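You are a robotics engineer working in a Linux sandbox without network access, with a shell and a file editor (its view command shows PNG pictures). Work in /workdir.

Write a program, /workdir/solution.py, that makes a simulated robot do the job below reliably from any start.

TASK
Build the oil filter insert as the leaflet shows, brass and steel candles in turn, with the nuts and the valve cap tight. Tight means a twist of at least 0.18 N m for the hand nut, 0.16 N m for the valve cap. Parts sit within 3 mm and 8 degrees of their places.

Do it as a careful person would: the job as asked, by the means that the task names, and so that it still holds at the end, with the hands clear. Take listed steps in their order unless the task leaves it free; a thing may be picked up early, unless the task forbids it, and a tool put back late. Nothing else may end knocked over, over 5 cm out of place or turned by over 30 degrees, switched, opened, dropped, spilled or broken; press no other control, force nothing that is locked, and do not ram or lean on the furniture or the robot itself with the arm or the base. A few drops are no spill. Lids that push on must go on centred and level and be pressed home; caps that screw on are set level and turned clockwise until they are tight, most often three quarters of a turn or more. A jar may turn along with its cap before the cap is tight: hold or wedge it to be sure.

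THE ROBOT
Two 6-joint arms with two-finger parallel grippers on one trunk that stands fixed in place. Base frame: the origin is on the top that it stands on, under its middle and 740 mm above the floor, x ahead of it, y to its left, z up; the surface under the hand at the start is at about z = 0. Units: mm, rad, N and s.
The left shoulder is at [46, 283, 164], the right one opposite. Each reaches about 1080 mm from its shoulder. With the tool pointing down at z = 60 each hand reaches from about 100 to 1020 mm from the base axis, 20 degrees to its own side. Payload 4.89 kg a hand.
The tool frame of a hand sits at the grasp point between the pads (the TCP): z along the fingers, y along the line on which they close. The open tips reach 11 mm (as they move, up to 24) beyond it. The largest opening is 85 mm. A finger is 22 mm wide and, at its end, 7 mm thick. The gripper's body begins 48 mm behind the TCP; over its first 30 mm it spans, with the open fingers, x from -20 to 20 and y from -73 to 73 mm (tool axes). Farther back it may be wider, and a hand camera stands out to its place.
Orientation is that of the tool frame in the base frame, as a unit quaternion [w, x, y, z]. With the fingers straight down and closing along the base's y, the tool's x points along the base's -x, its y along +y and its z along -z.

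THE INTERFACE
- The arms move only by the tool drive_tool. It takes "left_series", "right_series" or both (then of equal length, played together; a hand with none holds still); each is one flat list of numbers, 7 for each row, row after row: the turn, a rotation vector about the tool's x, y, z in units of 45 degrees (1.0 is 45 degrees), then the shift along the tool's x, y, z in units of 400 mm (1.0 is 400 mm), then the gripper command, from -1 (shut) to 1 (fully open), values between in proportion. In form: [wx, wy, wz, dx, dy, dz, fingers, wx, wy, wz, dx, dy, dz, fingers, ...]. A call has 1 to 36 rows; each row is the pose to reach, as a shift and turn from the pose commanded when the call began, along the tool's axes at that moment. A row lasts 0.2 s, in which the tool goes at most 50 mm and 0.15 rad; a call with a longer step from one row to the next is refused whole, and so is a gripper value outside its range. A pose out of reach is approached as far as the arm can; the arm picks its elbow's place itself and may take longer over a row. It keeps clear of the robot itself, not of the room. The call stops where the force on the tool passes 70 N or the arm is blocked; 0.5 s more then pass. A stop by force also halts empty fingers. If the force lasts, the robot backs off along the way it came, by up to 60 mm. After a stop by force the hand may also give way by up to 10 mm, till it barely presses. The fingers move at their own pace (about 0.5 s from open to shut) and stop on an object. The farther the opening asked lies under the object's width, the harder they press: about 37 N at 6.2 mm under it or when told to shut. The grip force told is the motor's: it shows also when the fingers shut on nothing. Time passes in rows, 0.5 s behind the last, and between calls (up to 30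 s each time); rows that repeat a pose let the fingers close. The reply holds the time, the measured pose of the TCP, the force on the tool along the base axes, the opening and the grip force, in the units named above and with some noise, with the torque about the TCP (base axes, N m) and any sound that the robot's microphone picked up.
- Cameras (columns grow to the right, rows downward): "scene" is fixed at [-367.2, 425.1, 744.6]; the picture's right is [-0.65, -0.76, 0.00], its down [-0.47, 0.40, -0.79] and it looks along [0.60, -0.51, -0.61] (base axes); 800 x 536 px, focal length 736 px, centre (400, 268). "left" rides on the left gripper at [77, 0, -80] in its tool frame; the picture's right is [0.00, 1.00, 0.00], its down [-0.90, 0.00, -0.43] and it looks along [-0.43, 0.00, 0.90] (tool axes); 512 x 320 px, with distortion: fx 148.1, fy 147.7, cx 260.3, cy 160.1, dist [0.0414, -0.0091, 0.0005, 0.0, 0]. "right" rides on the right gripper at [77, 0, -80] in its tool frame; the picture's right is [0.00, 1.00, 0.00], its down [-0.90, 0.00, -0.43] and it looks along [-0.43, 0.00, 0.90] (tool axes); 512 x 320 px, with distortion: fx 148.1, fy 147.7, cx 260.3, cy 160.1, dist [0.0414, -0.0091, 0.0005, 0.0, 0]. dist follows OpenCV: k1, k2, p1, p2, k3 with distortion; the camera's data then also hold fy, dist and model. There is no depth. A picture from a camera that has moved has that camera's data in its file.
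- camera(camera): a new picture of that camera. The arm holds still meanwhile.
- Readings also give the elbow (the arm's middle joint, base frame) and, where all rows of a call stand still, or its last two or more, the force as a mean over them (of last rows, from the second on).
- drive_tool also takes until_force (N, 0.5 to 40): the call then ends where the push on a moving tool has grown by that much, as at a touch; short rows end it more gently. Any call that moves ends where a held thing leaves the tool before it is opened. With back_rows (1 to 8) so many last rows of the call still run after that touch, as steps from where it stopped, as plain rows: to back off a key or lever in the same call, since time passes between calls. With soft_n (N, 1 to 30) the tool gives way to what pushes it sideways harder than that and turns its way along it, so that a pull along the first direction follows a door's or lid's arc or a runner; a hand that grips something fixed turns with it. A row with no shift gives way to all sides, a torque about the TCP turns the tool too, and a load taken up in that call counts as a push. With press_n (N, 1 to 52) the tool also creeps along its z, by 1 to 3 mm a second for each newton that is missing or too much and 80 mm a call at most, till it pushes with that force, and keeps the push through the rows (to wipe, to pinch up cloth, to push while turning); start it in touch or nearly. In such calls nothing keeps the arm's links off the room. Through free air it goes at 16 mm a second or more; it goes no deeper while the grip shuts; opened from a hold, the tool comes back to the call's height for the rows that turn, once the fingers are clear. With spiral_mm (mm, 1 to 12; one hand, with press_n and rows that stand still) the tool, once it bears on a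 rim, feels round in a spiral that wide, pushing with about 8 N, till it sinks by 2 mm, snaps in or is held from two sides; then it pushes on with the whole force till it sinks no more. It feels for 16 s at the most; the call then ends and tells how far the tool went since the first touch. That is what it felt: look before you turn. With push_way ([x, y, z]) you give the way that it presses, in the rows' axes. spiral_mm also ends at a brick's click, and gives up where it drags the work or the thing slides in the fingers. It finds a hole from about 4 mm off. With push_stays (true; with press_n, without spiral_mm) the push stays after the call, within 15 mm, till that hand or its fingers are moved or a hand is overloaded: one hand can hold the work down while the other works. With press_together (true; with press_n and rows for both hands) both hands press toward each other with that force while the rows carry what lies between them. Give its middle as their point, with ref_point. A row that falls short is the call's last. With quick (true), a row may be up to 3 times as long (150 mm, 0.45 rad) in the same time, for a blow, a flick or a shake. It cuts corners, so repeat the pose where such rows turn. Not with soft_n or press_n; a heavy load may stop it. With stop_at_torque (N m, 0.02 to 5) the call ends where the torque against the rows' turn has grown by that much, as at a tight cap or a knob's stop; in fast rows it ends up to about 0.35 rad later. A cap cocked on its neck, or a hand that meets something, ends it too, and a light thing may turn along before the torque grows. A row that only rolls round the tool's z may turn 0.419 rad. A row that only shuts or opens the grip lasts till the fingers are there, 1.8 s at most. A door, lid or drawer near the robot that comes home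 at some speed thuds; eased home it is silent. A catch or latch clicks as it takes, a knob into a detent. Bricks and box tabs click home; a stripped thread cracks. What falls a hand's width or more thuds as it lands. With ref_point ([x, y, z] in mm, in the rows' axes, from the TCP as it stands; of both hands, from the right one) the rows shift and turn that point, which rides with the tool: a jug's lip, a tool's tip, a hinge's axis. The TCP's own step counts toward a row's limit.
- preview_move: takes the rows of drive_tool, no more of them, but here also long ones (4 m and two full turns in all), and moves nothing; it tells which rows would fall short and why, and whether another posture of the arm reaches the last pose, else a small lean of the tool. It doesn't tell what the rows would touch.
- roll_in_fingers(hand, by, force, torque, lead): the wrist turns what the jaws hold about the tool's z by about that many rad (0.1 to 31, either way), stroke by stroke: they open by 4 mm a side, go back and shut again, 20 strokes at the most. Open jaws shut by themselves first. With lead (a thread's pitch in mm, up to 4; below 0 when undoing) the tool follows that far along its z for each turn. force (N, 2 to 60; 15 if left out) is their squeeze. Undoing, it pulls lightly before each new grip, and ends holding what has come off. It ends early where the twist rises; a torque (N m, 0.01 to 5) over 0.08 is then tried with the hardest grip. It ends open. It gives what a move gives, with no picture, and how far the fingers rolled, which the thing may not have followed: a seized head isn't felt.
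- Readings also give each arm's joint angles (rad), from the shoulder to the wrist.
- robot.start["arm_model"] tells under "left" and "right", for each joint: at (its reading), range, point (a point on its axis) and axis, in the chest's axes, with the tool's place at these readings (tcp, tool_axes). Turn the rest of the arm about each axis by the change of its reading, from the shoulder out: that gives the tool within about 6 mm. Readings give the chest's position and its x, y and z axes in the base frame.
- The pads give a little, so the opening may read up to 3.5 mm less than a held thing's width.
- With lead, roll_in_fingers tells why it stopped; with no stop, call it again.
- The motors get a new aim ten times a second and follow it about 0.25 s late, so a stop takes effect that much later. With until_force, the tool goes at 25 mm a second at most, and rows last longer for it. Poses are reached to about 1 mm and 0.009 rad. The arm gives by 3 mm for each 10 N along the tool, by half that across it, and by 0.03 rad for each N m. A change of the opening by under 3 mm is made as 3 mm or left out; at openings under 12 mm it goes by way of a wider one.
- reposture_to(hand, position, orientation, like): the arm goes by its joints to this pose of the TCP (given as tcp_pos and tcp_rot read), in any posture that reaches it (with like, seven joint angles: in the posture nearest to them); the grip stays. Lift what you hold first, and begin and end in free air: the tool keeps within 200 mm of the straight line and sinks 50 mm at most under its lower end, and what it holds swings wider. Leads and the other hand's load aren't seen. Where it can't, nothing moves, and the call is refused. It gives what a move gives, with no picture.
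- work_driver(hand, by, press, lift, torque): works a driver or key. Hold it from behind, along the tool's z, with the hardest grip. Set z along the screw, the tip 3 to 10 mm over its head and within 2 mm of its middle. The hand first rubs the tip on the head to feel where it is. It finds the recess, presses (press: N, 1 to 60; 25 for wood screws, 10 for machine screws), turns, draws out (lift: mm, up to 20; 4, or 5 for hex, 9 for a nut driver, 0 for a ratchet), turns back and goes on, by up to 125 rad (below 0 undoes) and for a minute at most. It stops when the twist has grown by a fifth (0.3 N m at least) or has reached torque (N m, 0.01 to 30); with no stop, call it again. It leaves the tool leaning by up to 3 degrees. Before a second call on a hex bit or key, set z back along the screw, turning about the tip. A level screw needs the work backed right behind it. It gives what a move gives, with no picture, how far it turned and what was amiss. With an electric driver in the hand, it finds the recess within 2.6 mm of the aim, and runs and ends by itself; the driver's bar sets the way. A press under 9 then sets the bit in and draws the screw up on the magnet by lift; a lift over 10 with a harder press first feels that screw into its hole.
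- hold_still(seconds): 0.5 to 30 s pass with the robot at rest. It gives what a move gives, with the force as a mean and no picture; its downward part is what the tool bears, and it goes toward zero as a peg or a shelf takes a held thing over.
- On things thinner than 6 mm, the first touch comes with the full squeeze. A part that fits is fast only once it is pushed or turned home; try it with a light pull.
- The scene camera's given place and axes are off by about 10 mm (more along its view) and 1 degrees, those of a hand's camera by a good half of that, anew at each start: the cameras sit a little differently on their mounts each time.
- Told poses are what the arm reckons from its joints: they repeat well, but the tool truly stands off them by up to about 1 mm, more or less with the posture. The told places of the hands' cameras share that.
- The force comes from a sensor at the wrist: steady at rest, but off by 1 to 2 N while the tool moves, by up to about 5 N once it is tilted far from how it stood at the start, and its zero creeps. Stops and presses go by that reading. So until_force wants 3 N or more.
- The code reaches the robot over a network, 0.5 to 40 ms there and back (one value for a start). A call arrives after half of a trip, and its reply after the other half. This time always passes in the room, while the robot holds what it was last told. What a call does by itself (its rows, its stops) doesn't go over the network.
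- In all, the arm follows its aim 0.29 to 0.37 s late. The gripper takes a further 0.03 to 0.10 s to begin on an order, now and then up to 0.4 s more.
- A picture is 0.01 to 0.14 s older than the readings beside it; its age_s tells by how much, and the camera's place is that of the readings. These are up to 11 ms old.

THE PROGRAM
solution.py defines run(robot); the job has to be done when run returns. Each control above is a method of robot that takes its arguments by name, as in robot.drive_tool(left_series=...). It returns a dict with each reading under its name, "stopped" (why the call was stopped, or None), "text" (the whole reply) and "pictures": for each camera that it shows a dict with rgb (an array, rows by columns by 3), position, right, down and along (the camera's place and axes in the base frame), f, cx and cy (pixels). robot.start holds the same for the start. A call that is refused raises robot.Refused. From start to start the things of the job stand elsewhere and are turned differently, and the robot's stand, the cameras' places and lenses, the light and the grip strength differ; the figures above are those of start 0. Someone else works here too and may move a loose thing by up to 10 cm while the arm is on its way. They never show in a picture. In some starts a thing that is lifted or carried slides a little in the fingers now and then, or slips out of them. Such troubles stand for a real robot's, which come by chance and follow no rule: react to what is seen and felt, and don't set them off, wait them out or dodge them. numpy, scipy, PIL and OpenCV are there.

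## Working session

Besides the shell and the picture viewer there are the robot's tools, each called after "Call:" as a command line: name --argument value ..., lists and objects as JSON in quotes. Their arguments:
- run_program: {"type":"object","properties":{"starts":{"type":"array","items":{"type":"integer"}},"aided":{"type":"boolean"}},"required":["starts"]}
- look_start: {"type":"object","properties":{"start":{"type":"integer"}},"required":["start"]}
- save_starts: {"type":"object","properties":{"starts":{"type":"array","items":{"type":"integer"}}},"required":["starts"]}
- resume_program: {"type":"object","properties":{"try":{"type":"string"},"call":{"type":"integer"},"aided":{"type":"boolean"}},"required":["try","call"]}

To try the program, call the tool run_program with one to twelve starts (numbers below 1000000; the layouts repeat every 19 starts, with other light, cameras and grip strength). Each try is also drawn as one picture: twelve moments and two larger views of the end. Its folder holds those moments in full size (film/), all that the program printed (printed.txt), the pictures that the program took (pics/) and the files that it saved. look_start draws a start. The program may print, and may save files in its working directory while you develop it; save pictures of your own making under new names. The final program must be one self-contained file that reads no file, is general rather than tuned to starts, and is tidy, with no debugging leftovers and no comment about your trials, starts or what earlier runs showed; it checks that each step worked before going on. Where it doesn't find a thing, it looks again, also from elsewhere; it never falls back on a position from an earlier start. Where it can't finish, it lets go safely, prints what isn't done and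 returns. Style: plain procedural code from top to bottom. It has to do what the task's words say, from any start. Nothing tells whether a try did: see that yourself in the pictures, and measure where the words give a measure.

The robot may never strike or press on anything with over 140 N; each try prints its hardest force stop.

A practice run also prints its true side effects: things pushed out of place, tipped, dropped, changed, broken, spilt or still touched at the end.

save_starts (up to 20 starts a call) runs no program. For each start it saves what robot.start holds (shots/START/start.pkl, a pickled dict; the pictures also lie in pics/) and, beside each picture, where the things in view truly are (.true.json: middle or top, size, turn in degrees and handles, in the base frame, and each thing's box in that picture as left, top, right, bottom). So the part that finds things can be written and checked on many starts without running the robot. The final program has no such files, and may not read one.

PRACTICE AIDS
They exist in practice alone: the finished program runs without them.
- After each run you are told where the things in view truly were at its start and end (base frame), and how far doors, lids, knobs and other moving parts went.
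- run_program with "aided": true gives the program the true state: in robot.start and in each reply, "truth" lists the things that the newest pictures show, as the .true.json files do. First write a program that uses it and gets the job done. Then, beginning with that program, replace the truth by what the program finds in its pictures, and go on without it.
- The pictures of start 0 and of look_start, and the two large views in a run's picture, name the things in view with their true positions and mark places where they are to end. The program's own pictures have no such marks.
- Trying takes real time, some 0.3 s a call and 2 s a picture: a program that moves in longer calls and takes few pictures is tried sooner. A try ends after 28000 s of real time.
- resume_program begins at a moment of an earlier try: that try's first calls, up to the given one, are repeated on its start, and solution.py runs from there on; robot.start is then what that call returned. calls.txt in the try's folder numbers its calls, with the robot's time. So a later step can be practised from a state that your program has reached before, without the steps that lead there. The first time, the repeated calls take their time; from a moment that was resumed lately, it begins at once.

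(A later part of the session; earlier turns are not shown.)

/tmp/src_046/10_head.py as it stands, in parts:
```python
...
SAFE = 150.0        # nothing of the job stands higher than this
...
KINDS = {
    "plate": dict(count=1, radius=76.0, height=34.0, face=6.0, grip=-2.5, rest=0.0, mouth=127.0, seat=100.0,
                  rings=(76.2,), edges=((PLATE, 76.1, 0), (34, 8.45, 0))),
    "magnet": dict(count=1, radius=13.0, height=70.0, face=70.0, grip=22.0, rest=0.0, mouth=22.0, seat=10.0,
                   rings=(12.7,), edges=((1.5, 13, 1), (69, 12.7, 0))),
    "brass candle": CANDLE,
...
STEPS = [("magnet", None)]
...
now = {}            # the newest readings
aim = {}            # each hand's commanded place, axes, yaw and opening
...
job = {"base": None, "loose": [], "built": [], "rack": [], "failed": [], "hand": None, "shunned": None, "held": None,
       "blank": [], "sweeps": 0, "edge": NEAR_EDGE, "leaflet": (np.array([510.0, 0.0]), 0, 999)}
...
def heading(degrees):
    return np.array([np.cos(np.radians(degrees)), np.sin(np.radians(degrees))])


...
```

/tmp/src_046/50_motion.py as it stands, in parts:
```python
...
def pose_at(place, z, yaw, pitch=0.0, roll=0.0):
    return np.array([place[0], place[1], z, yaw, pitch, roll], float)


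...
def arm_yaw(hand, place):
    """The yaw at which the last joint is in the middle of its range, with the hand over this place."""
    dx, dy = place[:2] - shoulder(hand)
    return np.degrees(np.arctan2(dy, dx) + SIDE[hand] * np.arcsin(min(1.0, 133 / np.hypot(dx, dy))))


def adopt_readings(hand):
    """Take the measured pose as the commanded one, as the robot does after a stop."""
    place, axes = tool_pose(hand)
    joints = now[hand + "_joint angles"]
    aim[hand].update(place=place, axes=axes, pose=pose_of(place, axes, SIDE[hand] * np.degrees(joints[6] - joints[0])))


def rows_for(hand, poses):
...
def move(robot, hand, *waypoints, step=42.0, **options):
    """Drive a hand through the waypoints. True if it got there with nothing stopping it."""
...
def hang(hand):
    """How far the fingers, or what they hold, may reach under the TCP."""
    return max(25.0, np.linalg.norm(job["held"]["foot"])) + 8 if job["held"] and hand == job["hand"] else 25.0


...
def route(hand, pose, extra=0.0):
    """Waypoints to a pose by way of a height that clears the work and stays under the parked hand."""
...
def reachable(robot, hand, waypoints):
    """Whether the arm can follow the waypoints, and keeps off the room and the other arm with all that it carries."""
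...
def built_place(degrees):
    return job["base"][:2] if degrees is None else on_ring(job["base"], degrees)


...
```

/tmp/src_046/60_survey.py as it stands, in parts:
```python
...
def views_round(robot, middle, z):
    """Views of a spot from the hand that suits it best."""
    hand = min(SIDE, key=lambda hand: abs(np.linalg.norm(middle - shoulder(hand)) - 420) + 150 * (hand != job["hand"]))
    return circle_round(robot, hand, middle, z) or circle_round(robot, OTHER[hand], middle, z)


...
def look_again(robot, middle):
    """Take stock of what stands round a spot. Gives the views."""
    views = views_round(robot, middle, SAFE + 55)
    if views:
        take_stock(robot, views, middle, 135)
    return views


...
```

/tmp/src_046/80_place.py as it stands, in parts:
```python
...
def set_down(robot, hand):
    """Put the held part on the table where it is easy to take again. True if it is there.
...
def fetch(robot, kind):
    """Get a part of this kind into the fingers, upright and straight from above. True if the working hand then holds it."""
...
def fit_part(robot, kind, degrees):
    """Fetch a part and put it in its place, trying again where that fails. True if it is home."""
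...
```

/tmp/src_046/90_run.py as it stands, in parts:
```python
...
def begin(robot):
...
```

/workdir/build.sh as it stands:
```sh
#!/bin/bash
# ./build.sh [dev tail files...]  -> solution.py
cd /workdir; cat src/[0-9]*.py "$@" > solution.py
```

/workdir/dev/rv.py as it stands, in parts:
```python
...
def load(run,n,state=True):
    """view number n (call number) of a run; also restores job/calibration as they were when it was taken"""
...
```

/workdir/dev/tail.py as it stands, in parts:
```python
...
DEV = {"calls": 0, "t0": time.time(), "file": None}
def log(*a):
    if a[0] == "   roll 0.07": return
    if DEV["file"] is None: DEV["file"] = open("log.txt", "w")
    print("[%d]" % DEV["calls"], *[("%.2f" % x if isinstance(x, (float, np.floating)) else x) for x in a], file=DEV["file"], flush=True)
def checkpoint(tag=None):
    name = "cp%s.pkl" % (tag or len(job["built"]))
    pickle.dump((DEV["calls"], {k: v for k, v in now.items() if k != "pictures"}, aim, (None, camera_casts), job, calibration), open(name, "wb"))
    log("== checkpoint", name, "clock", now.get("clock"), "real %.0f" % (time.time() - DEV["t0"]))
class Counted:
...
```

```bash
cd /workdir; echo ------; cat runs/047_start98/calls.txt | cut -c1-200 | sed -n 1,12p; ls runs/047_start98/pics | grep png | tr '\n' ' ' | cut -c1-1500
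```

```text
------
1 3.7 s drive_tool
2 7.1 s drive_tool
3 7.2 s preview_move
4 12.0 s drive_tool
5 12.0 s camera
6 12.1 s preview_move
7 15.3 s drive_tool
8 15.3 s camera
9 15.4 s preview_move
10 17.4 s drive_tool
11 17.5 s camera
12 17.5 s preview_move
000_left.png 000_right.png 000_scene.png 006_left.png 010_left.png 013_left.png 016_left.png 020_left.png 023_left.png 027_left.png 032_right.png 035_right.png 039_right.png 042_right.png 045_right.png 049_right.png 052_right.png 056_right.png 059_right.png 063_right.png 066_right.png 070_right.png 075_left.png 078_left.png 082_left.png 085_left.png 089_left.png 094_right.png 097_right.png 104_right.png 106_right.png 113_right.png 116_right.png 119_right.png 125_right.png 128_right.png 135_right.png 138_right.png 140_right.png 148_right.png 151_right.png 155_right.png 158_right.png 161_right.png 165_right.png 167_right.png 175_right.png 177_right.png 184_right.png 188_right.png 191_right.png 195_right.png 198_right.png 201_right.png 204_right.png 207_right.png 212_left.png 215_left.png 218_left.png 221_left.png 224_left.png 227_left.png 231_left.png 234_left.png 237_left.png 241_left.png 244_left.png 247_left.png 250_left.png 253_left.png 258_right.png 261_right.png 264_right.png 267_right.png 270_right.png 273_right.png 276_right.png 280_right.png 283_right.png 286_right.png 289_right.png 292_right.png 295_right.png 298_right.png 303_left.png 306_left.png 309_left.png 312_left.png 315_left.png 318_left.png 322_left.png 325_left.png 328_left.png 331_left.png 334_left.png 338_left.png 341_left.png 344_left.png 348_right.png 351_right.png 354_right.png 358_right.png 361_right.png 364_right.png 367_right.png 370_right.png 373_right.png 377_right.png 380_right.png 383_right.png 3
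```

```bash
cd /workdir && cat > dev/mont.py <<'E'
import sys, cv2, numpy as np, glob, os
run=sys.argv[1]; out=sys.argv[2]; names=sys.argv[3:]
ims=[]
for n in names:
    f=glob.glob(f"runs/{run}/pics/{int(n):03d}_*.png")[0]
    im=cv2.imread(f); im=cv2.resize(im,None,fx=1.25,fy=1.25,interpolation=cv2.INTER_CUBIC)
    cv2.putText(im,os.path.basename(f),(5,15),0,0.5,(255,255,255),1); ims.append(im)
while len(ims)%2: ims.append(ims[0]*0)
cv2.imwrite(out,np.vstack([np.hstack(ims[i:i+2]) for i in range(0,len(ims),2)]))
E
python dev/mont.py 047_start98 /tmp/m98.png 175 177 184 188 191 195; sed -n 168,200p runs/047_start98/calls.txt | tr '\n' ';'; cat dev/lg.sh dev/dl.sh dev/sum.sh dev/rv.py dev/x.py dev/inject.py
```

```text
168 254.0 s drive_tool;169 254.0 s camera;170 254.1 s preview_move;171 256.3 s drive_tool;172 256.3 s camera;173 256.4 s preview_move;174 258.0 s drive_tool;175 258.0 s camera;176 258.1 s preview_move;177 259.7 s drive_tool;178 259.7 s camera;179 259.8 s preview_move;180 263.4 s drive_tool;181 263.4 s camera;182 266.9 s drive_tool;183 266.9 s preview_move;184 271.8 s drive_tool;185 271.8 s camera;186 271.8 s preview_move;187 275.1 s drive_tool;188 275.1 s camera;189 275.1 s preview_move;190 277.1 s drive_tool;191 277.2 s camera;192 277.2 s preview_move;193 279.4 s drive_tool;194 279.5 s camera;195 279.5 s preview_move;196 281.1 s drive_tool;197 281.2 s camera;198 281.2 s preview_move;199 282.8 s drive_tool;200 282.9 s camera;#!/bin/bash
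# dev/lg.sh RUN [from-call] : compact log
sed -e 's/stopped in row \([0-9]*\) (\(left\|right\) hand): /r\1 /; s/; the commanded pose[^[]*/ /; s/the force on the tool changed by as much as was asked/TOUCH/; s/it sank and bears again, or is held from two sides/SANK/; s/  */ /g' $(ls -d /workdir/runs/$1 /workdir/runs/$1_* 2>/dev/null | head -1)/log.txt | grep -vE "EXTRA \{'(truth|stops so far|taken|every row|head pan|row|stopped in)" | awk -v n=${2:-0} -v m=${3:-99999} '{k=substr($1,2)+0} k>=n && k<=m' | cut -c1-${W:-200}
#!/bin/bash
W=${W:-150} /workdir/dev/lg.sh "$@" | grep -vE "preview|no room|EXTRA|  shut|stop (left|right)" | sed -e "s/'kind': //; s/'place': array//; s/'rest': 0.0, //; s/np.float64//g; s/np.False_/False/; s/np.True_/True/; s/'doubt': [A-Za-z]*//; s/\(\.[0-9][0-9]\)[0-9]*/\1/g"
#!/bin/bash
# dev/sum.sh RUN : trouble lines of all starts of a run
for d in /workdir/runs/$1_start*; do b=$(basename $d); echo "--- $b: $(grep -c 'checkpoint cp[0-9]' $d/log.txt) steps, $(tail -2 $d/log.txt | head -1 | cut -c1-60)"; /workdir/dev/lg.sh $b | grep -E "FAILED|NO PLACING|GONE|FILTER|CRASH|DROPPED|SLID|FALLEN|UNSEATED|missing \{'|EXTRA \{'(s|h)" | sed -e 's/^\(\[[0-9]*\] found\).*missing/\1 ... missing/' | cut -c1-${W:-130} | head -${N:-8}; done
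import sys,pickle,glob,re,os; sys.path.insert(0,'/workdir')
import numpy as np, cv2, solution as S
from PIL import Image
np.set_printoptions(precision=2,suppress=True,linewidth=170)
up=lambda a,k:cv2.resize(np.ascontiguousarray(a),None,fx=k,fy=k,interpolation=cv2.INTER_CUBIC)
LAST={}
def load(run,n,state=True):
    """view number n (call number) of a run; also restores job/calibration as they were when it was taken"""
    d=glob.glob(f'/workdir/runs/{run}*')[0]
    v,c,job,cal=pickle.load(open(f'{d}/v{n:04d}.pkl','rb'))
    if 'raw' not in v:
        ns=sorted(int(os.path.basename(p)[1:5]) for p in glob.glob(d+'/v*.pkl'))
        ps=[p for p in sorted(glob.glob(d+'/pics/*.png')) if not os.path.basename(p).startswith('000_')]
        v['raw']=np.array(Image.open(ps[ns.index(n)]).convert('RGB'))
    rgb=v['raw'].astype(np.float32)
    if state: S.job.update(job); S.calibration.update(cal)
    for p in S.job['loose']: p.setdefault('rest',S.KINDS[p['kind']]['rest']); p.setdefault('way',None); p.setdefault('flipped',False); p.setdefault('doubt',False)
    if LAST.get('run')!=run:
        LAST['run']=run
        for h in S.SIDE: S.camera_casts[h].clear()
        for p in sorted(glob.glob(d+'/v*.pkl'))[:19]:
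            w=pickle.load(open(p,'rb'))[0]
            if 'raw' in w: S.mask_gripper(w,(320,512)); S.develop(w,w['raw'].astype(np.float32))
    S.mask_gripper(v,(320,512)); S.develop(v,rgb)
    return v
def crop(v,box,k,lines=(),gamma=0.7):
    x0,y0,x1,y1=box
    im=up((255*(v['raw'][y0:y1,x0:x1]/255.)**gamma).astype(np.uint8),k)
    for pts,col in lines:
        for p in S.project(v,pts[:,:3]):
            if np.isfinite(p).all(): cv2.circle(im,(int(round((p[0]-x0+.5)*k-.5)),int(round((p[1]-y0+.5)*k-.5))),1,col,-1)
    return im
def save(ims,name='/tmp/o.png',cols=99):
    rows=[np.hstack(ims[i:i+cols]+[np.zeros_like(ims[0])]*(0 if len(ims)<=cols else max(0,i+cols-len(ims)))) for i in range(0,len(ims),cols)]
    Image.fromarray(np.vstack(rows)).save(name)
del STEPS[11:]
_set_down = set_down
def set_down(robot, hand):
    checkpoint("sd")
    r = _set_down(robot, hand)
    if not r: raise RuntimeError("stop here")
    return r
INJ = {"rng": None, "seen": set(), "n": None}
def truth_now(robot, kind):
    key = {"brass candle": "brass", "steel candle": "steel"}.get(kind, kind)
    tr = robot.camera(camera="scene").get("truth") or []
    return [(t["name"][:9], t["centre"], t["tilt"]) for t in tr if key in t["name"] and t["tilt"] > 5 or t["tilt"] > 5]
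_bring_over, _move = bring_over, move
def bring_over(robot, hand, kind, degrees):
    if INJ["rng"] is None: INJ["rng"] = np.random.default_rng(int(abs(job["base"][0]) * 1000) + SEED)
    if (kind, degrees) not in INJ["seen"]:
        INJ["seen"].add((kind, degrees))
        if INJ["rng"].random() < PROB.get(kind, 0.3): INJ["n"] = int(INJ["rng"].integers(1, 8))
    return _bring_over(robot, hand, kind, degrees)
def move(robot, hand, *waypoints, **k):
    if INJ["n"] and job["held"] and not k:
        n, INJ["n"] = INJ["n"], None
        poses = between(aim[hand]["pose"], waypoints, 42, 7.5)[:n + 2]
        rows = np.array(rows_for(hand, poses)[hand + "_series"]).reshape(-1, 7)
        rows[min(n, len(rows) - 1):, 6] = (grip_width(job["held"]["kind"]) + 25) / 42.6 - 1
        now.update(robot.drive_tool(**{hand + "_series": rows.ravel().tolist()})); adopt_readings(hand)
        set_fingers(robot, hand, 0)
        log("INJECT", job["held"]["kind"], n, tool_pose(hand)[0], truth_now(robot, job["held"]["kind"]))
        return False
    return _move(robot, hand, *waypoints, **k)
SEED = 0
PROB = {"magnet": 0.5, "plate": 0.5, "poppet": 0.4, "spring": 0.4, "cap": 0.4, "washer": 0.25, "nut": 0.25}
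```

View /tmp/m98.png

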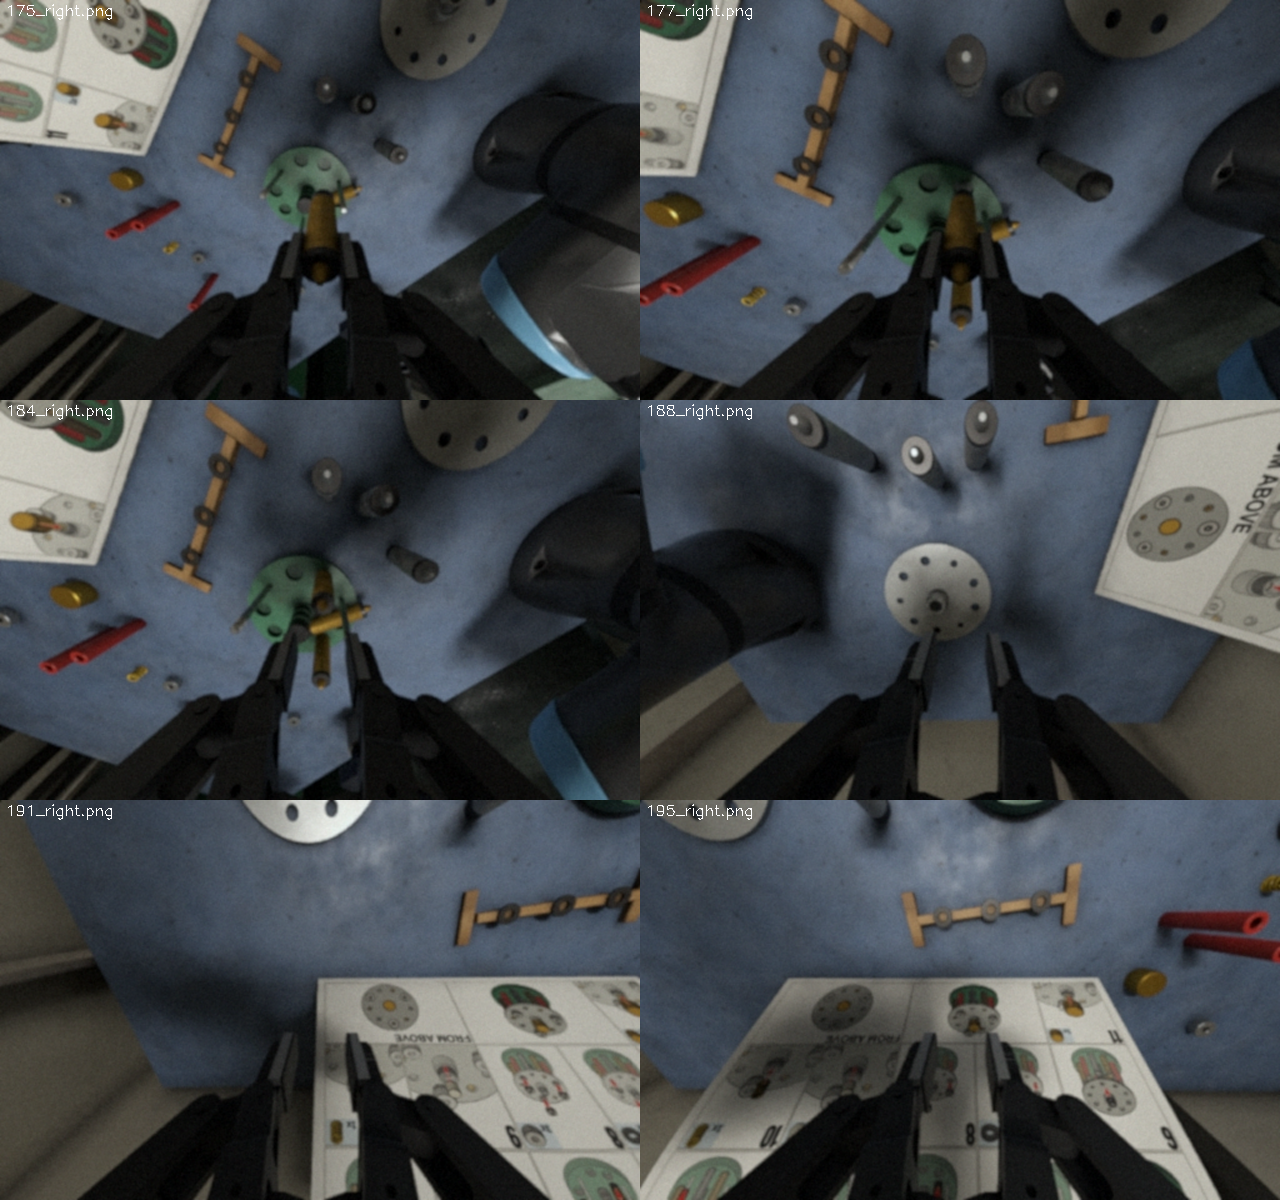

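```bash
cd /workdir && python dev/mont.py 047_start98 /tmp/m98.png 135 138 140 148 151 155; sed -n 118,152p runs/047_start98/calls.txt | tr '\n' ';'
```

```text
118 184.0 s camera;119 186.5 s drive_tool;120 186.6 s camera;121 189.4 s drive_tool;122 190.5 s drive_tool;123 191.8 s drive_tool;124 191.9 s preview_move;125 194.9 s drive_tool;126 196.0 s drive_tool;127 196.0 s camera;128 196.0 s preview_move;129 198.7 s drive_tool;130 198.7 s camera;131 198.7 s preview_move;132 202.0 s drive_tool;133 202.0 s camera;134 202.0 s preview_move;135 205.3 s drive_tool;136 205.3 s camera;137 205.3 s preview_move;138 208.6 s drive_tool;139 208.6 s camera;140 211.2 s preview_move;141 213.0 s drive_tool;142 213.1 s camera;143 215.6 s drive_tool;144 215.6 s camera;145 218.5 s drive_tool;146 219.6 s drive_tool;147 220.8 s drive_tool;148 220.9 s preview_move;149 227.2 s drive_tool;150 229.7 s drive_tool;151 229.7 s camera;152 231.7 s drive_tool;
```

View /tmp/m98.png

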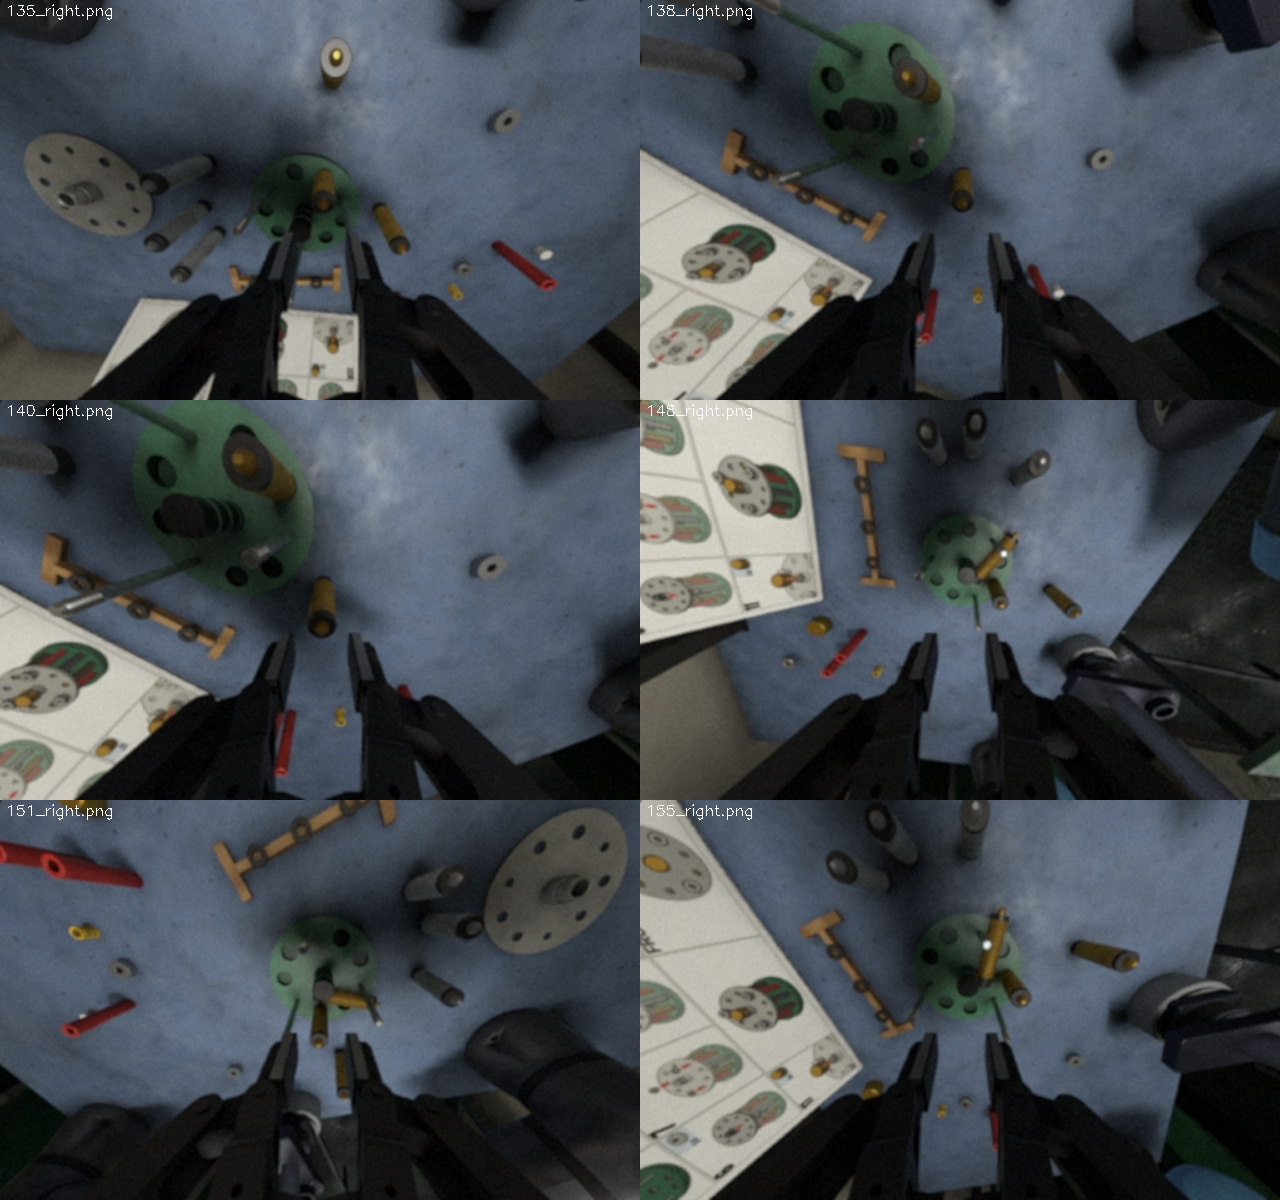

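```bash
cd /workdir && cat dev/drops.py; ls runs | awk -F_ '{print $1}' | uniq -c | tail -22 | tr '\n' ' '; echo; for r in 03[3-9] 04[0-6]; do for d in runs/${r}_start*; do [ -f $d/log.txt ] || continue; b=$(basename $d); grep -q INJECT $d/log.txt && continue; W=170 dev/lg.sh $b | grep -B6 -A3 "DROPPED" | grep -E "grasp|place |stop|found|DROPPED|faint" | sed -e "s/^/$b /" | cut -c1-190; done; done | head -120
```

```text
NAMES = {"poppet": "poppet", "cap": "cap", "spring": "spring", "nut": "nut", "washer": "washer", "magnet": "magnet", "spacer": "spacer", "brass candle": "brass", "steel candle": "steel", "plate": "plate"}
def true_of(robot, kind, near):
    r = robot.camera(camera=job["hand"])
    tr = r.get("truth") or []
    if isinstance(tr, dict): tr = tr.get("things", [])
    ts = sorted([t for t in tr if NAMES[kind] in t["name"]], key=lambda t: np.linalg.norm(np.array(t["centre"][:2]) - near))
    return {k: ts[0][k] for k in ("centre", "tilt", "yaw")} if ts else None
_inspect = inspect
def inspect(robot, part):
    _inspect(robot, part)
    log("TRUTH inspected", true_of(robot, part["kind"], part["place"]))
def drop(robot, rng):
    hand = job["hand"]
    spots, others = make_grid((340, 0), (160, 420), 20).reshape(-1, 2), np.array(all_solids(hand))
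    room = (np.linalg.norm(spots[:, None] - others[:, :2], axis=2) - others[:, 2]).min(1)
    d = np.linalg.norm(spots - shoulder(hand), axis=1)
    score = np.minimum(room, 140) - 500 * ((d < 300) | (d > 650)) + 30 * rng.random(len(d))
    for i in np.argsort(-score)[:30]:
        spot, h = spots[i], heading(rng.uniform(0, 360))
        z = SAFE + hang(hand)
        a = pose_at(spot - 90 * h, z, arm_yaw(hand, spot))
        if reachable(robot, hand, route(hand, a) + [pose_at(spot + 40 * h, z, a[3])]) and move(robot, hand, *route(hand, a)): break
    rows = np.array(rows_for(hand, [pose_at(spot + k * h, z, a[3]) for k in (-60, -20, 20, 40, 40, 40)])[hand + "_series"]).reshape(-1, 7)
    rows[rng.integers(0, 3):, 6] = 0.3
    now.update(robot.drive_tool(**{hand + "_series": rows.ravel().tolist()})); adopt_readings(hand)
    aim[hand]["width"] = 55.4
    kind = job["held"]["kind"]; job["held"] = None
    log("DROP", kind, spot, true_of(robot, kind, spot))
    look_again(robot, aim[hand]["pose"][:2])
def run(robot):
    robot = Counted(robot); begin(robot); checkpoint("0")
    rng = np.random.default_rng(int(abs(job["base"][0]) * 1000))
    good = []
    for kind in PLAN:
        try:
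            if not any(fetch(robot, kind) for _ in range(4)):
                log("RESULT", kind, "no first pick"); continue
            # keep only the dropped one as a candidate
            rest = [p for p in job["loose"] if p["kind"] == kind]
            drop(robot, rng); c0 = DEV["calls"]
            for p in rest: p["kind0"] = kind
            global plan_grasp
            pg = plan_grasp
            plan_grasp = lambda robot, parts: pg(robot, [p for p in parts if "kind0" not in p] or parts)
            ok = any(fetch(robot, kind) for _ in range(5))
            plan_grasp = pg
            for p in rest: p.pop("kind0")
            if ok:
                rise(robot, job["hand"]); m = measure_held(look(robot, job["hand"]))
                t = true_of(robot, kind, aim[job["hand"]]["pose"][:2])
                log("RESULT", kind, "held", m, t, "believed", held_pose(tool_pose(job["hand"]))[0], "calls", DEV["calls"] - c0)
                good.append(t and t["tilt"]); set_down(robot, job["hand"])
                if job["loose"] and job["loose"][-1]["kind"] == kind and t and t["tilt"] < 10: job["loose"][-1]["doubt"] = False
            else:
                log("RESULT", kind, "FAILED"); good.append("X")
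            checkpoint("d%d" % len(good))
        except Exception:
            log("CRASH", traceback.format_exc()); break
    print(good)
PLAN = ["poppet", "cap", "washer", "spring", "poppet", "cap", "nut", "washer", "poppet"]
      1 026      10 027       6 028      10 029       1 030       1 031       1 032       1 033       1 034       1 035       1 036       1 037       1 038       1 039       1 040       1 041       1 042      10 043      10 044       1 045      10 046      10 047 
036_start5 [278] stop right [ 453.78 -272.47 217.72 50.5 -28.3 0.1 ] [ 455.1 -270.6 218.4] r7 the held thing left the tool [0.7, -3.3, -2.8]
036_start5 [280] DROPPED
036_start5 [292] found brass candle [ 480.29 -224.37] 0.00 244.37 0.62
043_start57 [476] grasp nut [483.08 100.87] None right [39.48 0. 0. ] 38.00 score 14.00 refused 0
043_start57 [484] place nut 240 166 gap 12.70
043_start57 [485] stop right [ 364.03 -124.3 184.81 165.85 -0.18 -0.18] [484.6 100.5 174.4] r4 the held thing left the tool [-0.3, -1.4, -0.8]
043_start57 [489] DROPPED
043_start57 [501] found nut [482.24 60.02] 0.00 None 0.80
043_start60 [185] grasp steel candle [ 352.67 -271.42] None right [23.01 0. 0. ] 34.00 score 13.59 refused 0
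043_start60 [193] place steel candle 80 -34 gap 7.70
043_start60 [194] stop right [292.18 -82.78 251.4 -33.51 0.16 0.2 ] [ 352.1 -271.9 240.6] r4 the held thing left the tool [1.1, -0.6, -0.9]
043_start60 [196] DROPPED
043_start60 [208] found steel candle [ 413.5 -209.98] 0.00 95.65 0.46
043_start60 [581] grasp nut [601.72 160.73] None left [-12.78 0. 0. ] 38.00 score 8.30 refused 0
043_start60 [589] place nut 240 50 gap 12.00
043_start60 [590] stop left [ 253.13 -185.86 184.1 49.76 0.09 0.24] [582.8 159.6 183.4] r5 the held thing left the tool [1.1, -0.7, 0.4]
043_start60 [592] DROPPED
043_start60 [604] faint nut [544.55 59.49] 0.00 34.95 0.18
043_start61 [461] place nut 120 85 gap 12.70
043_start61 [462] stop right [ 303.36 -158.34 184.7 85.37 0.05 -0.1 ] [346.7 51.8 184.3] r5 the held thing left the tool [-1.1, 1.0, -0.6]
043_start61 [464] DROPPED
043_start61 [476] found nut [228. 26.63] 0.00 None 0.80
043_start63 [294] place spacer 240 54 gap 7.70
043_start63 [295] stop left [ 309.84 -191.91 238.2 53.8 0.14 -0.08] [306.3 -43.2 238.5] r11 the held thing left the tool [-0.7, 0.4, -0.1]
043_start63 [297] DROPPED
043_start63 [309] found spacer [325.76 -49.26] 0.00 109.55 0.74
043_start65 [249] grasp spacer [366.41 220.86] None left [-131.68 0. 0. ] 30.00 score 14.19 refused 0
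043_start65 [257] place spacer 240 -9 gap 7.00
043_start65 [258] stop left [ 253.85 -168.94 238.3 -9.4 -0.16 0.2 ] [362.4 210.5 238.3] r5 the held thing left the tool [-0.3, 0.0, 0.1]
043_start65 [260] DROPPED
043_start65 [272] found spacer [368.58 220.12] 0.00 None 0.88
046_start83 [96] grasp brass candle [272.04 84.67] None left [-28.11 0. 0. ] 34.00 score 14.37 refused 0
046_start83 [104] place brass candle 40 4 gap 8.20
046_start83 [105] stop left [281.56 -3.29 251.4 3.8 0.25 -0.06] [274. 68.2 251.7] r6 the held thing left the tool [-0.4, -0.1, 0.4]
046_start83 [107] DROPPED
046_start83 [119] found brass candle [277.52 200.09] 0.00 87.42 0.63
```

```bash
cd /workdir && python - <<'E'
import re
L=[l.split() for l in open('runs/047_start100/calls.txt')]
cam=[(int(l[0]),float(l[1])) for l in L if l[3]=='camera']
import glob,os
pics=[os.path.basename(p)[:-4] for p in sorted(glob.glob('runs/047_start100/pics/*.png')) if not os.path.basename(p).startswith('000')]
for (c,t),p in zip(cam,pics):
    if 335<t<470: print(c,t,p,end=' | ')
E
```

```text
228 335.9 259_right | 230 339.3 261_right | 236 347.8 268_right | 243 363.2 275_right | 247 373.2 280_left | 249 376.6 282_left | 256 383.9 289_left | 259 387.9 292_left | 262 391.2 296_left | 265 394.5 299_left | 268 397.8 302_left | 271 402.1 305_left | 273 405.5 307_left | 279 413.4 314_left | 286 428.6 321_left | 290 435.9 326_left | 293 439.2 329_left | 296 441.4 332_left | 299 443.7 335_left | 302 445.4 338_left | 305 447.1 341_left | 308 450.8 344_left | 312 459.1 349_right | 315 462.4 352_right | 318 464.5 355_right | 321 466.8 358_right | 324 468.5 361_right | 
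```

```bash
cd /workdir && python dev/mont.py 047_start100 /tmp/m.png 282 289 292 296 299 302; sed -n 244,258p runs/047_start100/calls.txt | tr '\n' ';'
```

```text
244 369.9 s drive_tool;245 369.9 s preview_move;246 373.1 s drive_tool;247 373.2 s camera;248 376.6 s drive_tool;249 376.6 s camera;250 379.1 s drive_tool;251 380.1 s drive_tool;252 381.3 s drive_tool;253 381.4 s preview_move;254 382.8 s drive_tool;255 383.8 s drive_tool;256 383.9 s camera;257 383.9 s preview_move;258 387.9 s drive_tool;
```

View /tmp/m.png

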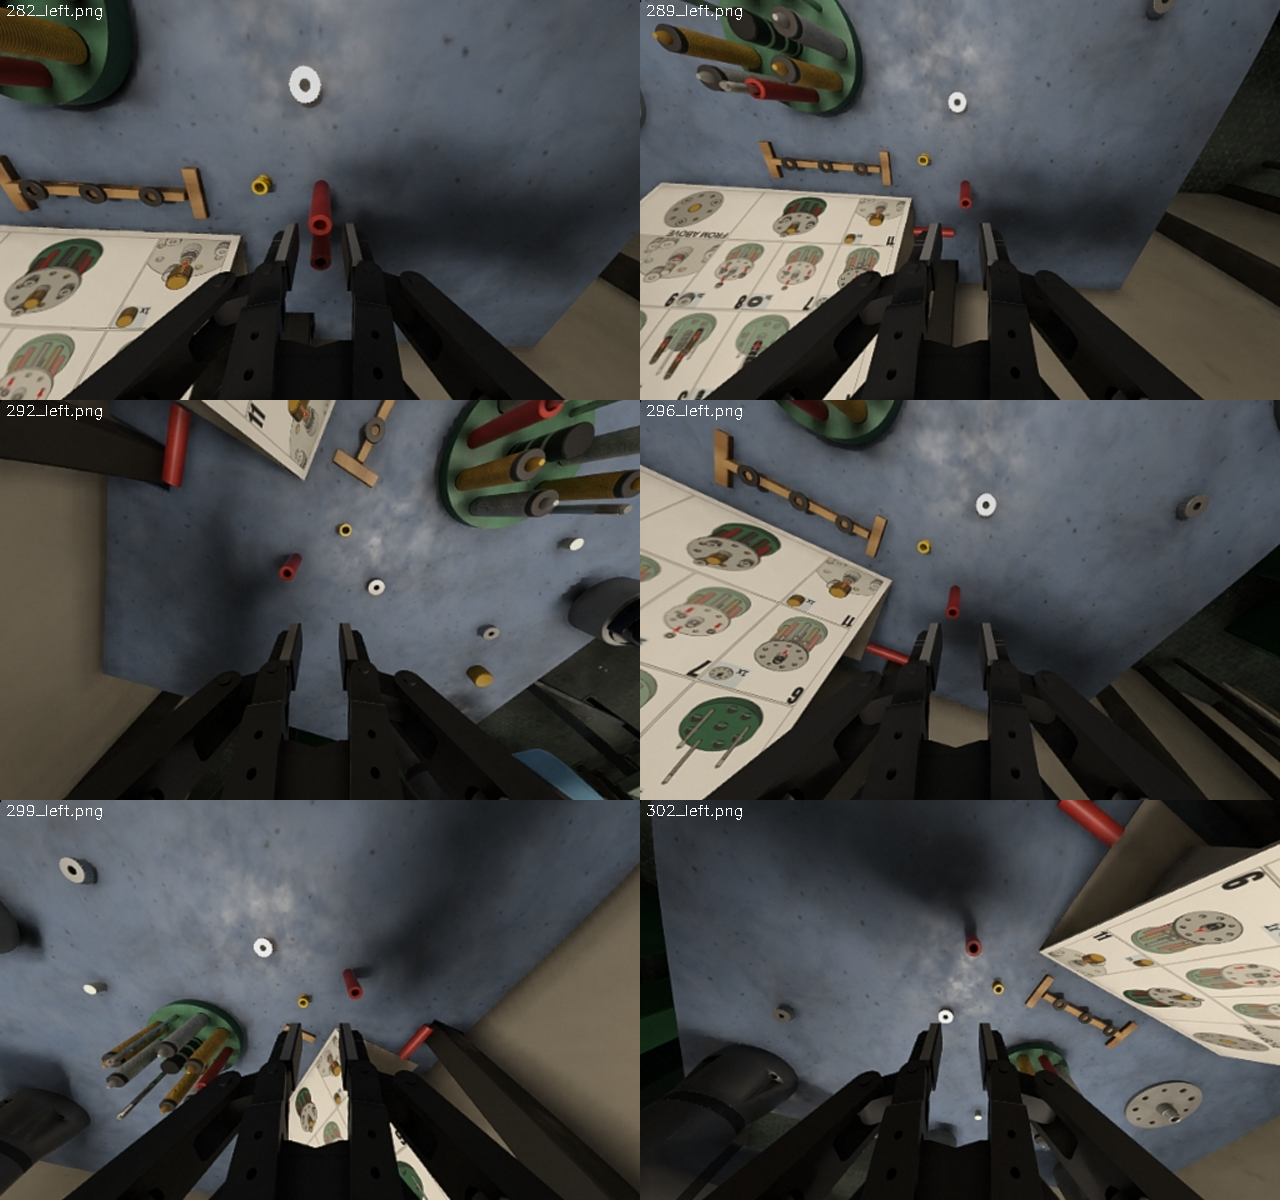

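```bash
cd /workdir && cp -r src /tmp/src_047 && cp solution.py /tmp/solution_047.py; f=$(ls shots/*/pics/*scene.true.json | head -1); python - <<E
import json
d=json.load(open("$f"))
print(type(d), (d if isinstance(d,list) else list(d.values())[0])[:3])
E
grep -h INJECT runs/0*/log.txt | sed -e 's/^\[[0-9]*\] INJECT//' | cut -c1-200 | grep -E "^ (magnet|brass|steel|spacer)" | head -50
```

```text
 brass candle 7 [257.  -49.  251.1] [('brass fil', [254.0, -48.0, 28.0], 69)]
 steel candle 5 [ 316.1 -178.1  251.7] [('steel fil', [290.0, -376.0, 16.0], 83)]
 spacer 1 [299.7  65.5 203.3] []
 magnet 5 [ 392.9 -162.5  229.6] [('magnet co', [459.0, -251.0, 13.0], 90)]
 brass candle 4 [265.6  40.1 250.8] [('brass fil', [190.0, -45.0, 11.0], 90)]
 brass candle 4 [391.5 -17.8 251.4] [('brass fil', [256.0, 27.0, 11.0], 90), ('brass fil', [341.0, -38.0, 11.0], 90)]
 magnet 6 [208.5 -77.4 229.6] [('magnet co', [164.0, 13.0, 13.0], 90)]
 steel candle 1 [ 401.6 -234.9  216.6] [('steel fil', [486.0, -211.0, 24.0], 104)]
 steel candle 2 [ 460.7 -400.9  251.3] [('steel fil', [407.0, -415.0, 11.0], 90)]
 spacer 5 [396.5  67.9 237.2] []
 magnet 3 [ 451.2 -212.8  230.4] [('magnet co', [485.0, -289.0, 13.0], 90)]
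 brass candle 5 [235.5  18.9 250.8] [('brass fil', [136.0, 68.0, 11.0], 90)]
 steel candle 7 [ 275.7 -177.2  251.8] []
 steel candle 1 [ 166.1 -188.6  216. ] [('steel fil', [152.0, -112.0, 11.0], 90)]
 magnet 2 [ 432.7 -302.7  229.9] [('magnet co', [394.0, -244.0, 13.0], 90)]
 brass candle 4 [301.9 -23.  251.8] [('magnet co', [313.0, -124.0, 45.0], 180), ('brass fil', [386.0, 79.0, 11.0], 90)]
 brass candle 3 [ 435.5 -303.8  251.2] [('magnet co', [313.0, -124.0, 45.0], 180), ('brass fil', [492.0, -272.0, 11.0], 90)]
 steel candle 3 [ 271.8 -265.3  254.3] [('magnet co', [313.0, -124.0, 45.0], 180), ('steel fil', [195.0, -179.0, 11.0], 90)]
 spacer 6 [376.9  25.9 237.6] [('magnet co', [313.0, -124.0, 45.0], 180), ('spacer tu', [431.0, 18.0, 9.0], 90)]
 steel candle 4 [206.6  42.2 252.2] [('steel fil', [246.0, -28.0, 11.0], 90)]
 spacer 4 [358.8 296.7 239.3] [('spacer tu', [456.0, 365.0, 9.0], 90)]
 magnet 6 [ 359.5 -131.7  228.6] [('magnet co', [387.0, -139.0, 13.0], 90), ('thick was', [466.0, -74.0, 10.0], 67)]
 brass candle 4 [165.   -9.  251.1] [('magnet co', [309.0, -67.0, 45.0], 180), ('brass fil', [76.0, 50.0, 11.0], 90), ('thick was', [466.0, -74.0, 10.0], 67)]
 brass candle 1 [272.2  84.3 217.2] [('brass fil', [334.0, 113.0, 11.0], 90)]
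 brass candle 6 [268.7  24.1 251.5] [('brass fil', [154.0, 28.0, 11.0], 90)]
 spacer 1 [344.1 166.3 204.4] [('spacer tu', [309.0, 142.0, 9.0], 90)]
 spacer 6 [357.2  82.6 238.1] [('spacer tu', [365.0, 165.0, 9.0], 90)]
 steel candle 1 [ 420.8 -183.8  217.9] [('steel fil', [470.0, -148.0, 11.0], 90)]Traceback (most recent call last):
  File "<stdin>", line 3, in <module>
TypeError: 'float' object is not subscriptable
```

```bash
cd /workdir && f=$(ls shots/*/pics/*scene.true.json | head -1); head -c 1500 $f; echo; sed -n 1,40p dev/truth.py; nproc; free -g | head -2
```

```text
{"time_s": 0.0, "things": [{"name": "filter base", "centre": [309.0, -119.0, 63.0], "size": [150.0, 152.0, 127.0], "yaw": -96.0, "tilt": 0, "foot_top_z": [0.0, 127.0], "box": [349, 227, 448, 345]}, {"name": "magnet core", "centre": [448.0, -292.0, 35.0], "size": [26.0, 26.0, 70.0], "yaw": 142.0, "tilt": 0, "foot_top_z": [0.0, 70.0], "box": [415, 193, 430, 234]}, {"name": "brass filter candle", "centre": [232.0, 3.0, 50.0], "size": [22.0, 22.0, 99.0], "yaw": -91.0, "tilt": 0, "foot_top_z": [0.0, 99.0], "box": [357, 324, 376, 383]}, {"name": "steel filter candle", "centre": [307.0, -290.0, 50.0], "size": [22.0, 22.0, 99.0], "yaw": -99.0, "tilt": 0, "foot_top_z": [0.0, 99.0], "box": [471, 217, 487, 271]}, {"name": "brass filter candle", "centre": [312.0, 20.0, 50.0], "size": [22.0, 22.0, 99.0], "yaw": -65.0, "tilt": 0, "foot_top_z": [0.0, 99.0], "box": [311, 301, 332, 358]}, {"name": "steel filter candle", "centre": [244.0, -238.0, 50.0], "size": [22.0, 22.0, 99.0], "yaw": -105.0, "tilt": 0, "foot_top_z": [0.0, 99.0], "box": [476, 247, 493, 303]}, {"name": "brass filter candle", "centre": [401.0, -8.0, 50.0], "size": [22.0, 22.0, 99.0], "yaw": -94.0, "tilt": 0, "foot_top_z": [0.0, 99.0], "box": [292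, 263, 312, 319]}, {"name": "steel filter candle", "centre": [378.0, -308.0, 50.0], "size": [22.0, 22.0, 99.0], "yaw": -68.0, "tilt": 0, "foot_top_z": [0.0, 99.0], "box": [449, 195, 464, 248]}, {"name": "spacer tube", "centre": [508.0, -26.0, 39.0], "size": [18.0, 18.0, 78.0], "yaw": 
import json
def truth(s):
    T={}
    for c in ['scene','left','right']:
        for t in json.load(open(f'/workdir/shots/{s%19}/pics/000_{c}.true.json'))['things']: T[(t['name'],tuple(t['centre']))]=t
    return list(T.values())
2
               total        used        free      shared  buff/cache   available
Mem:               3           0           3           0           0           3
```

```bash
cd /workdir && cat > dev/collect.py <<'E'
NAMES = {"magnet": "magnet", "spacer": "spacer", "brass candle": "brass", "steel candle": "steel"}
def truths(robot, kind):
    out = {}
    for cam in (job["hand"], "scene"):
        tr = robot.camera(camera=cam).get("truth") or []
        if isinstance(tr, dict): tr = tr.get("things", [])
        for t in tr:
            if NAMES[kind] in t["name"]: out[tuple(t["centre"])] = t["tilt"]
    return out
def drop_over(robot, rng):
    hand = job["hand"]
    spot = job["base"][:2] + 85 * np.sqrt(rng.random()) * heading(rng.uniform(0, 360))
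    h = heading(rng.uniform(0, 360)) * rng.choice([0, 0.3, 0.6])
    z = SAFE + hang(hand)
    a = pose_at(spot - 60 * h, z, arm_yaw(hand, spot))
    if not (reachable(robot, hand, route(hand, a) + [pose_at(spot + 40 * h, z, a[3])]) and move(robot, hand, *route(hand, a))):
        set_down(robot, hand); return None
    rows = np.array(rows_for(hand, [pose_at(spot + k * h, z, a[3]) for k in (-30, 0, 30, 40, 40, 40)])[hand + "_series"]).reshape(-1, 7)
    rows[:, 6] = 0.1
    now.update(robot.drive_tool(**{hand + "_series": rows.ravel().tolist()})); adopt_readings(hand)
    aim[hand]["width"] = 34; job["held"] = None
    return spot
def run(robot):
    robot = Counted(robot); begin(robot); checkpoint("0")
    rng = np.random.default_rng(int(abs(job["base"][0]) * 1000))
    k = int(rng.choice([0, 1, 3, 4, 5, 7, 8]))
    for kind, degrees in STEPS[:k]: fit_part(robot, kind, degrees)
    order = [kind for kind, _ in STEPS[k:10]]
    order = (list(dict.fromkeys(order)) * 3)[:7]
    samples, stuck = [], set()
    for kind in order:
        if kind in stuck or len(stuck) > 2 or not any(p["kind"] == kind for p in job["loose"]): continue
        if not any(fetch(robot, kind) for _ in range(2)): continue
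        spot = drop_over(robot, rng)
        if spot is None: continue
        c0 = DEV["calls"]; known = [np.r_[p["place"]] for p in job["loose"] if p["kind"] == kind] + [built_place(d) for b, d in job["built"] if b == kind]
        views_round(robot, job["base"][:2], SAFE + 55); c1 = DEV["calls"]
        tr = [(np.array(c), t) for c, t in truths(robot, kind).items() if all(np.linalg.norm(np.array(c[:2]) - p) > 5 for p in known)]
        log("DROP", kind, k, spot - job["base"][:2], [(c - np.r_[job["base"][:2], 0], t) for c, t in tr])
        if tr and (tr[0][0][2] > KINDS[kind]["radius"] + 1.5 and abs(tr[0][0][2] - KINDS[kind]["height"] / 2) + tr[0][1] % 180 > 2):
            views_round(robot, tr[0][0][:2], SAFE + 25)
            samples.append((kind, c0, c1, DEV["calls"], tr[0], len(stuck))); stuck.add(kind)
            pickle.dump(samples, open("samples.pkl", "wb"))
            job["rack"] = job["rack"]
        else:
            look_again(robot, tr[0][0][:2] if tr else spot)
    print([(s[0], s[4][0].tolist(), s[4][1]) for s in samples])
E
./build.sh dev/tail.py dev/collect.py && python -c "import solution"
```

```text
(no output)
```

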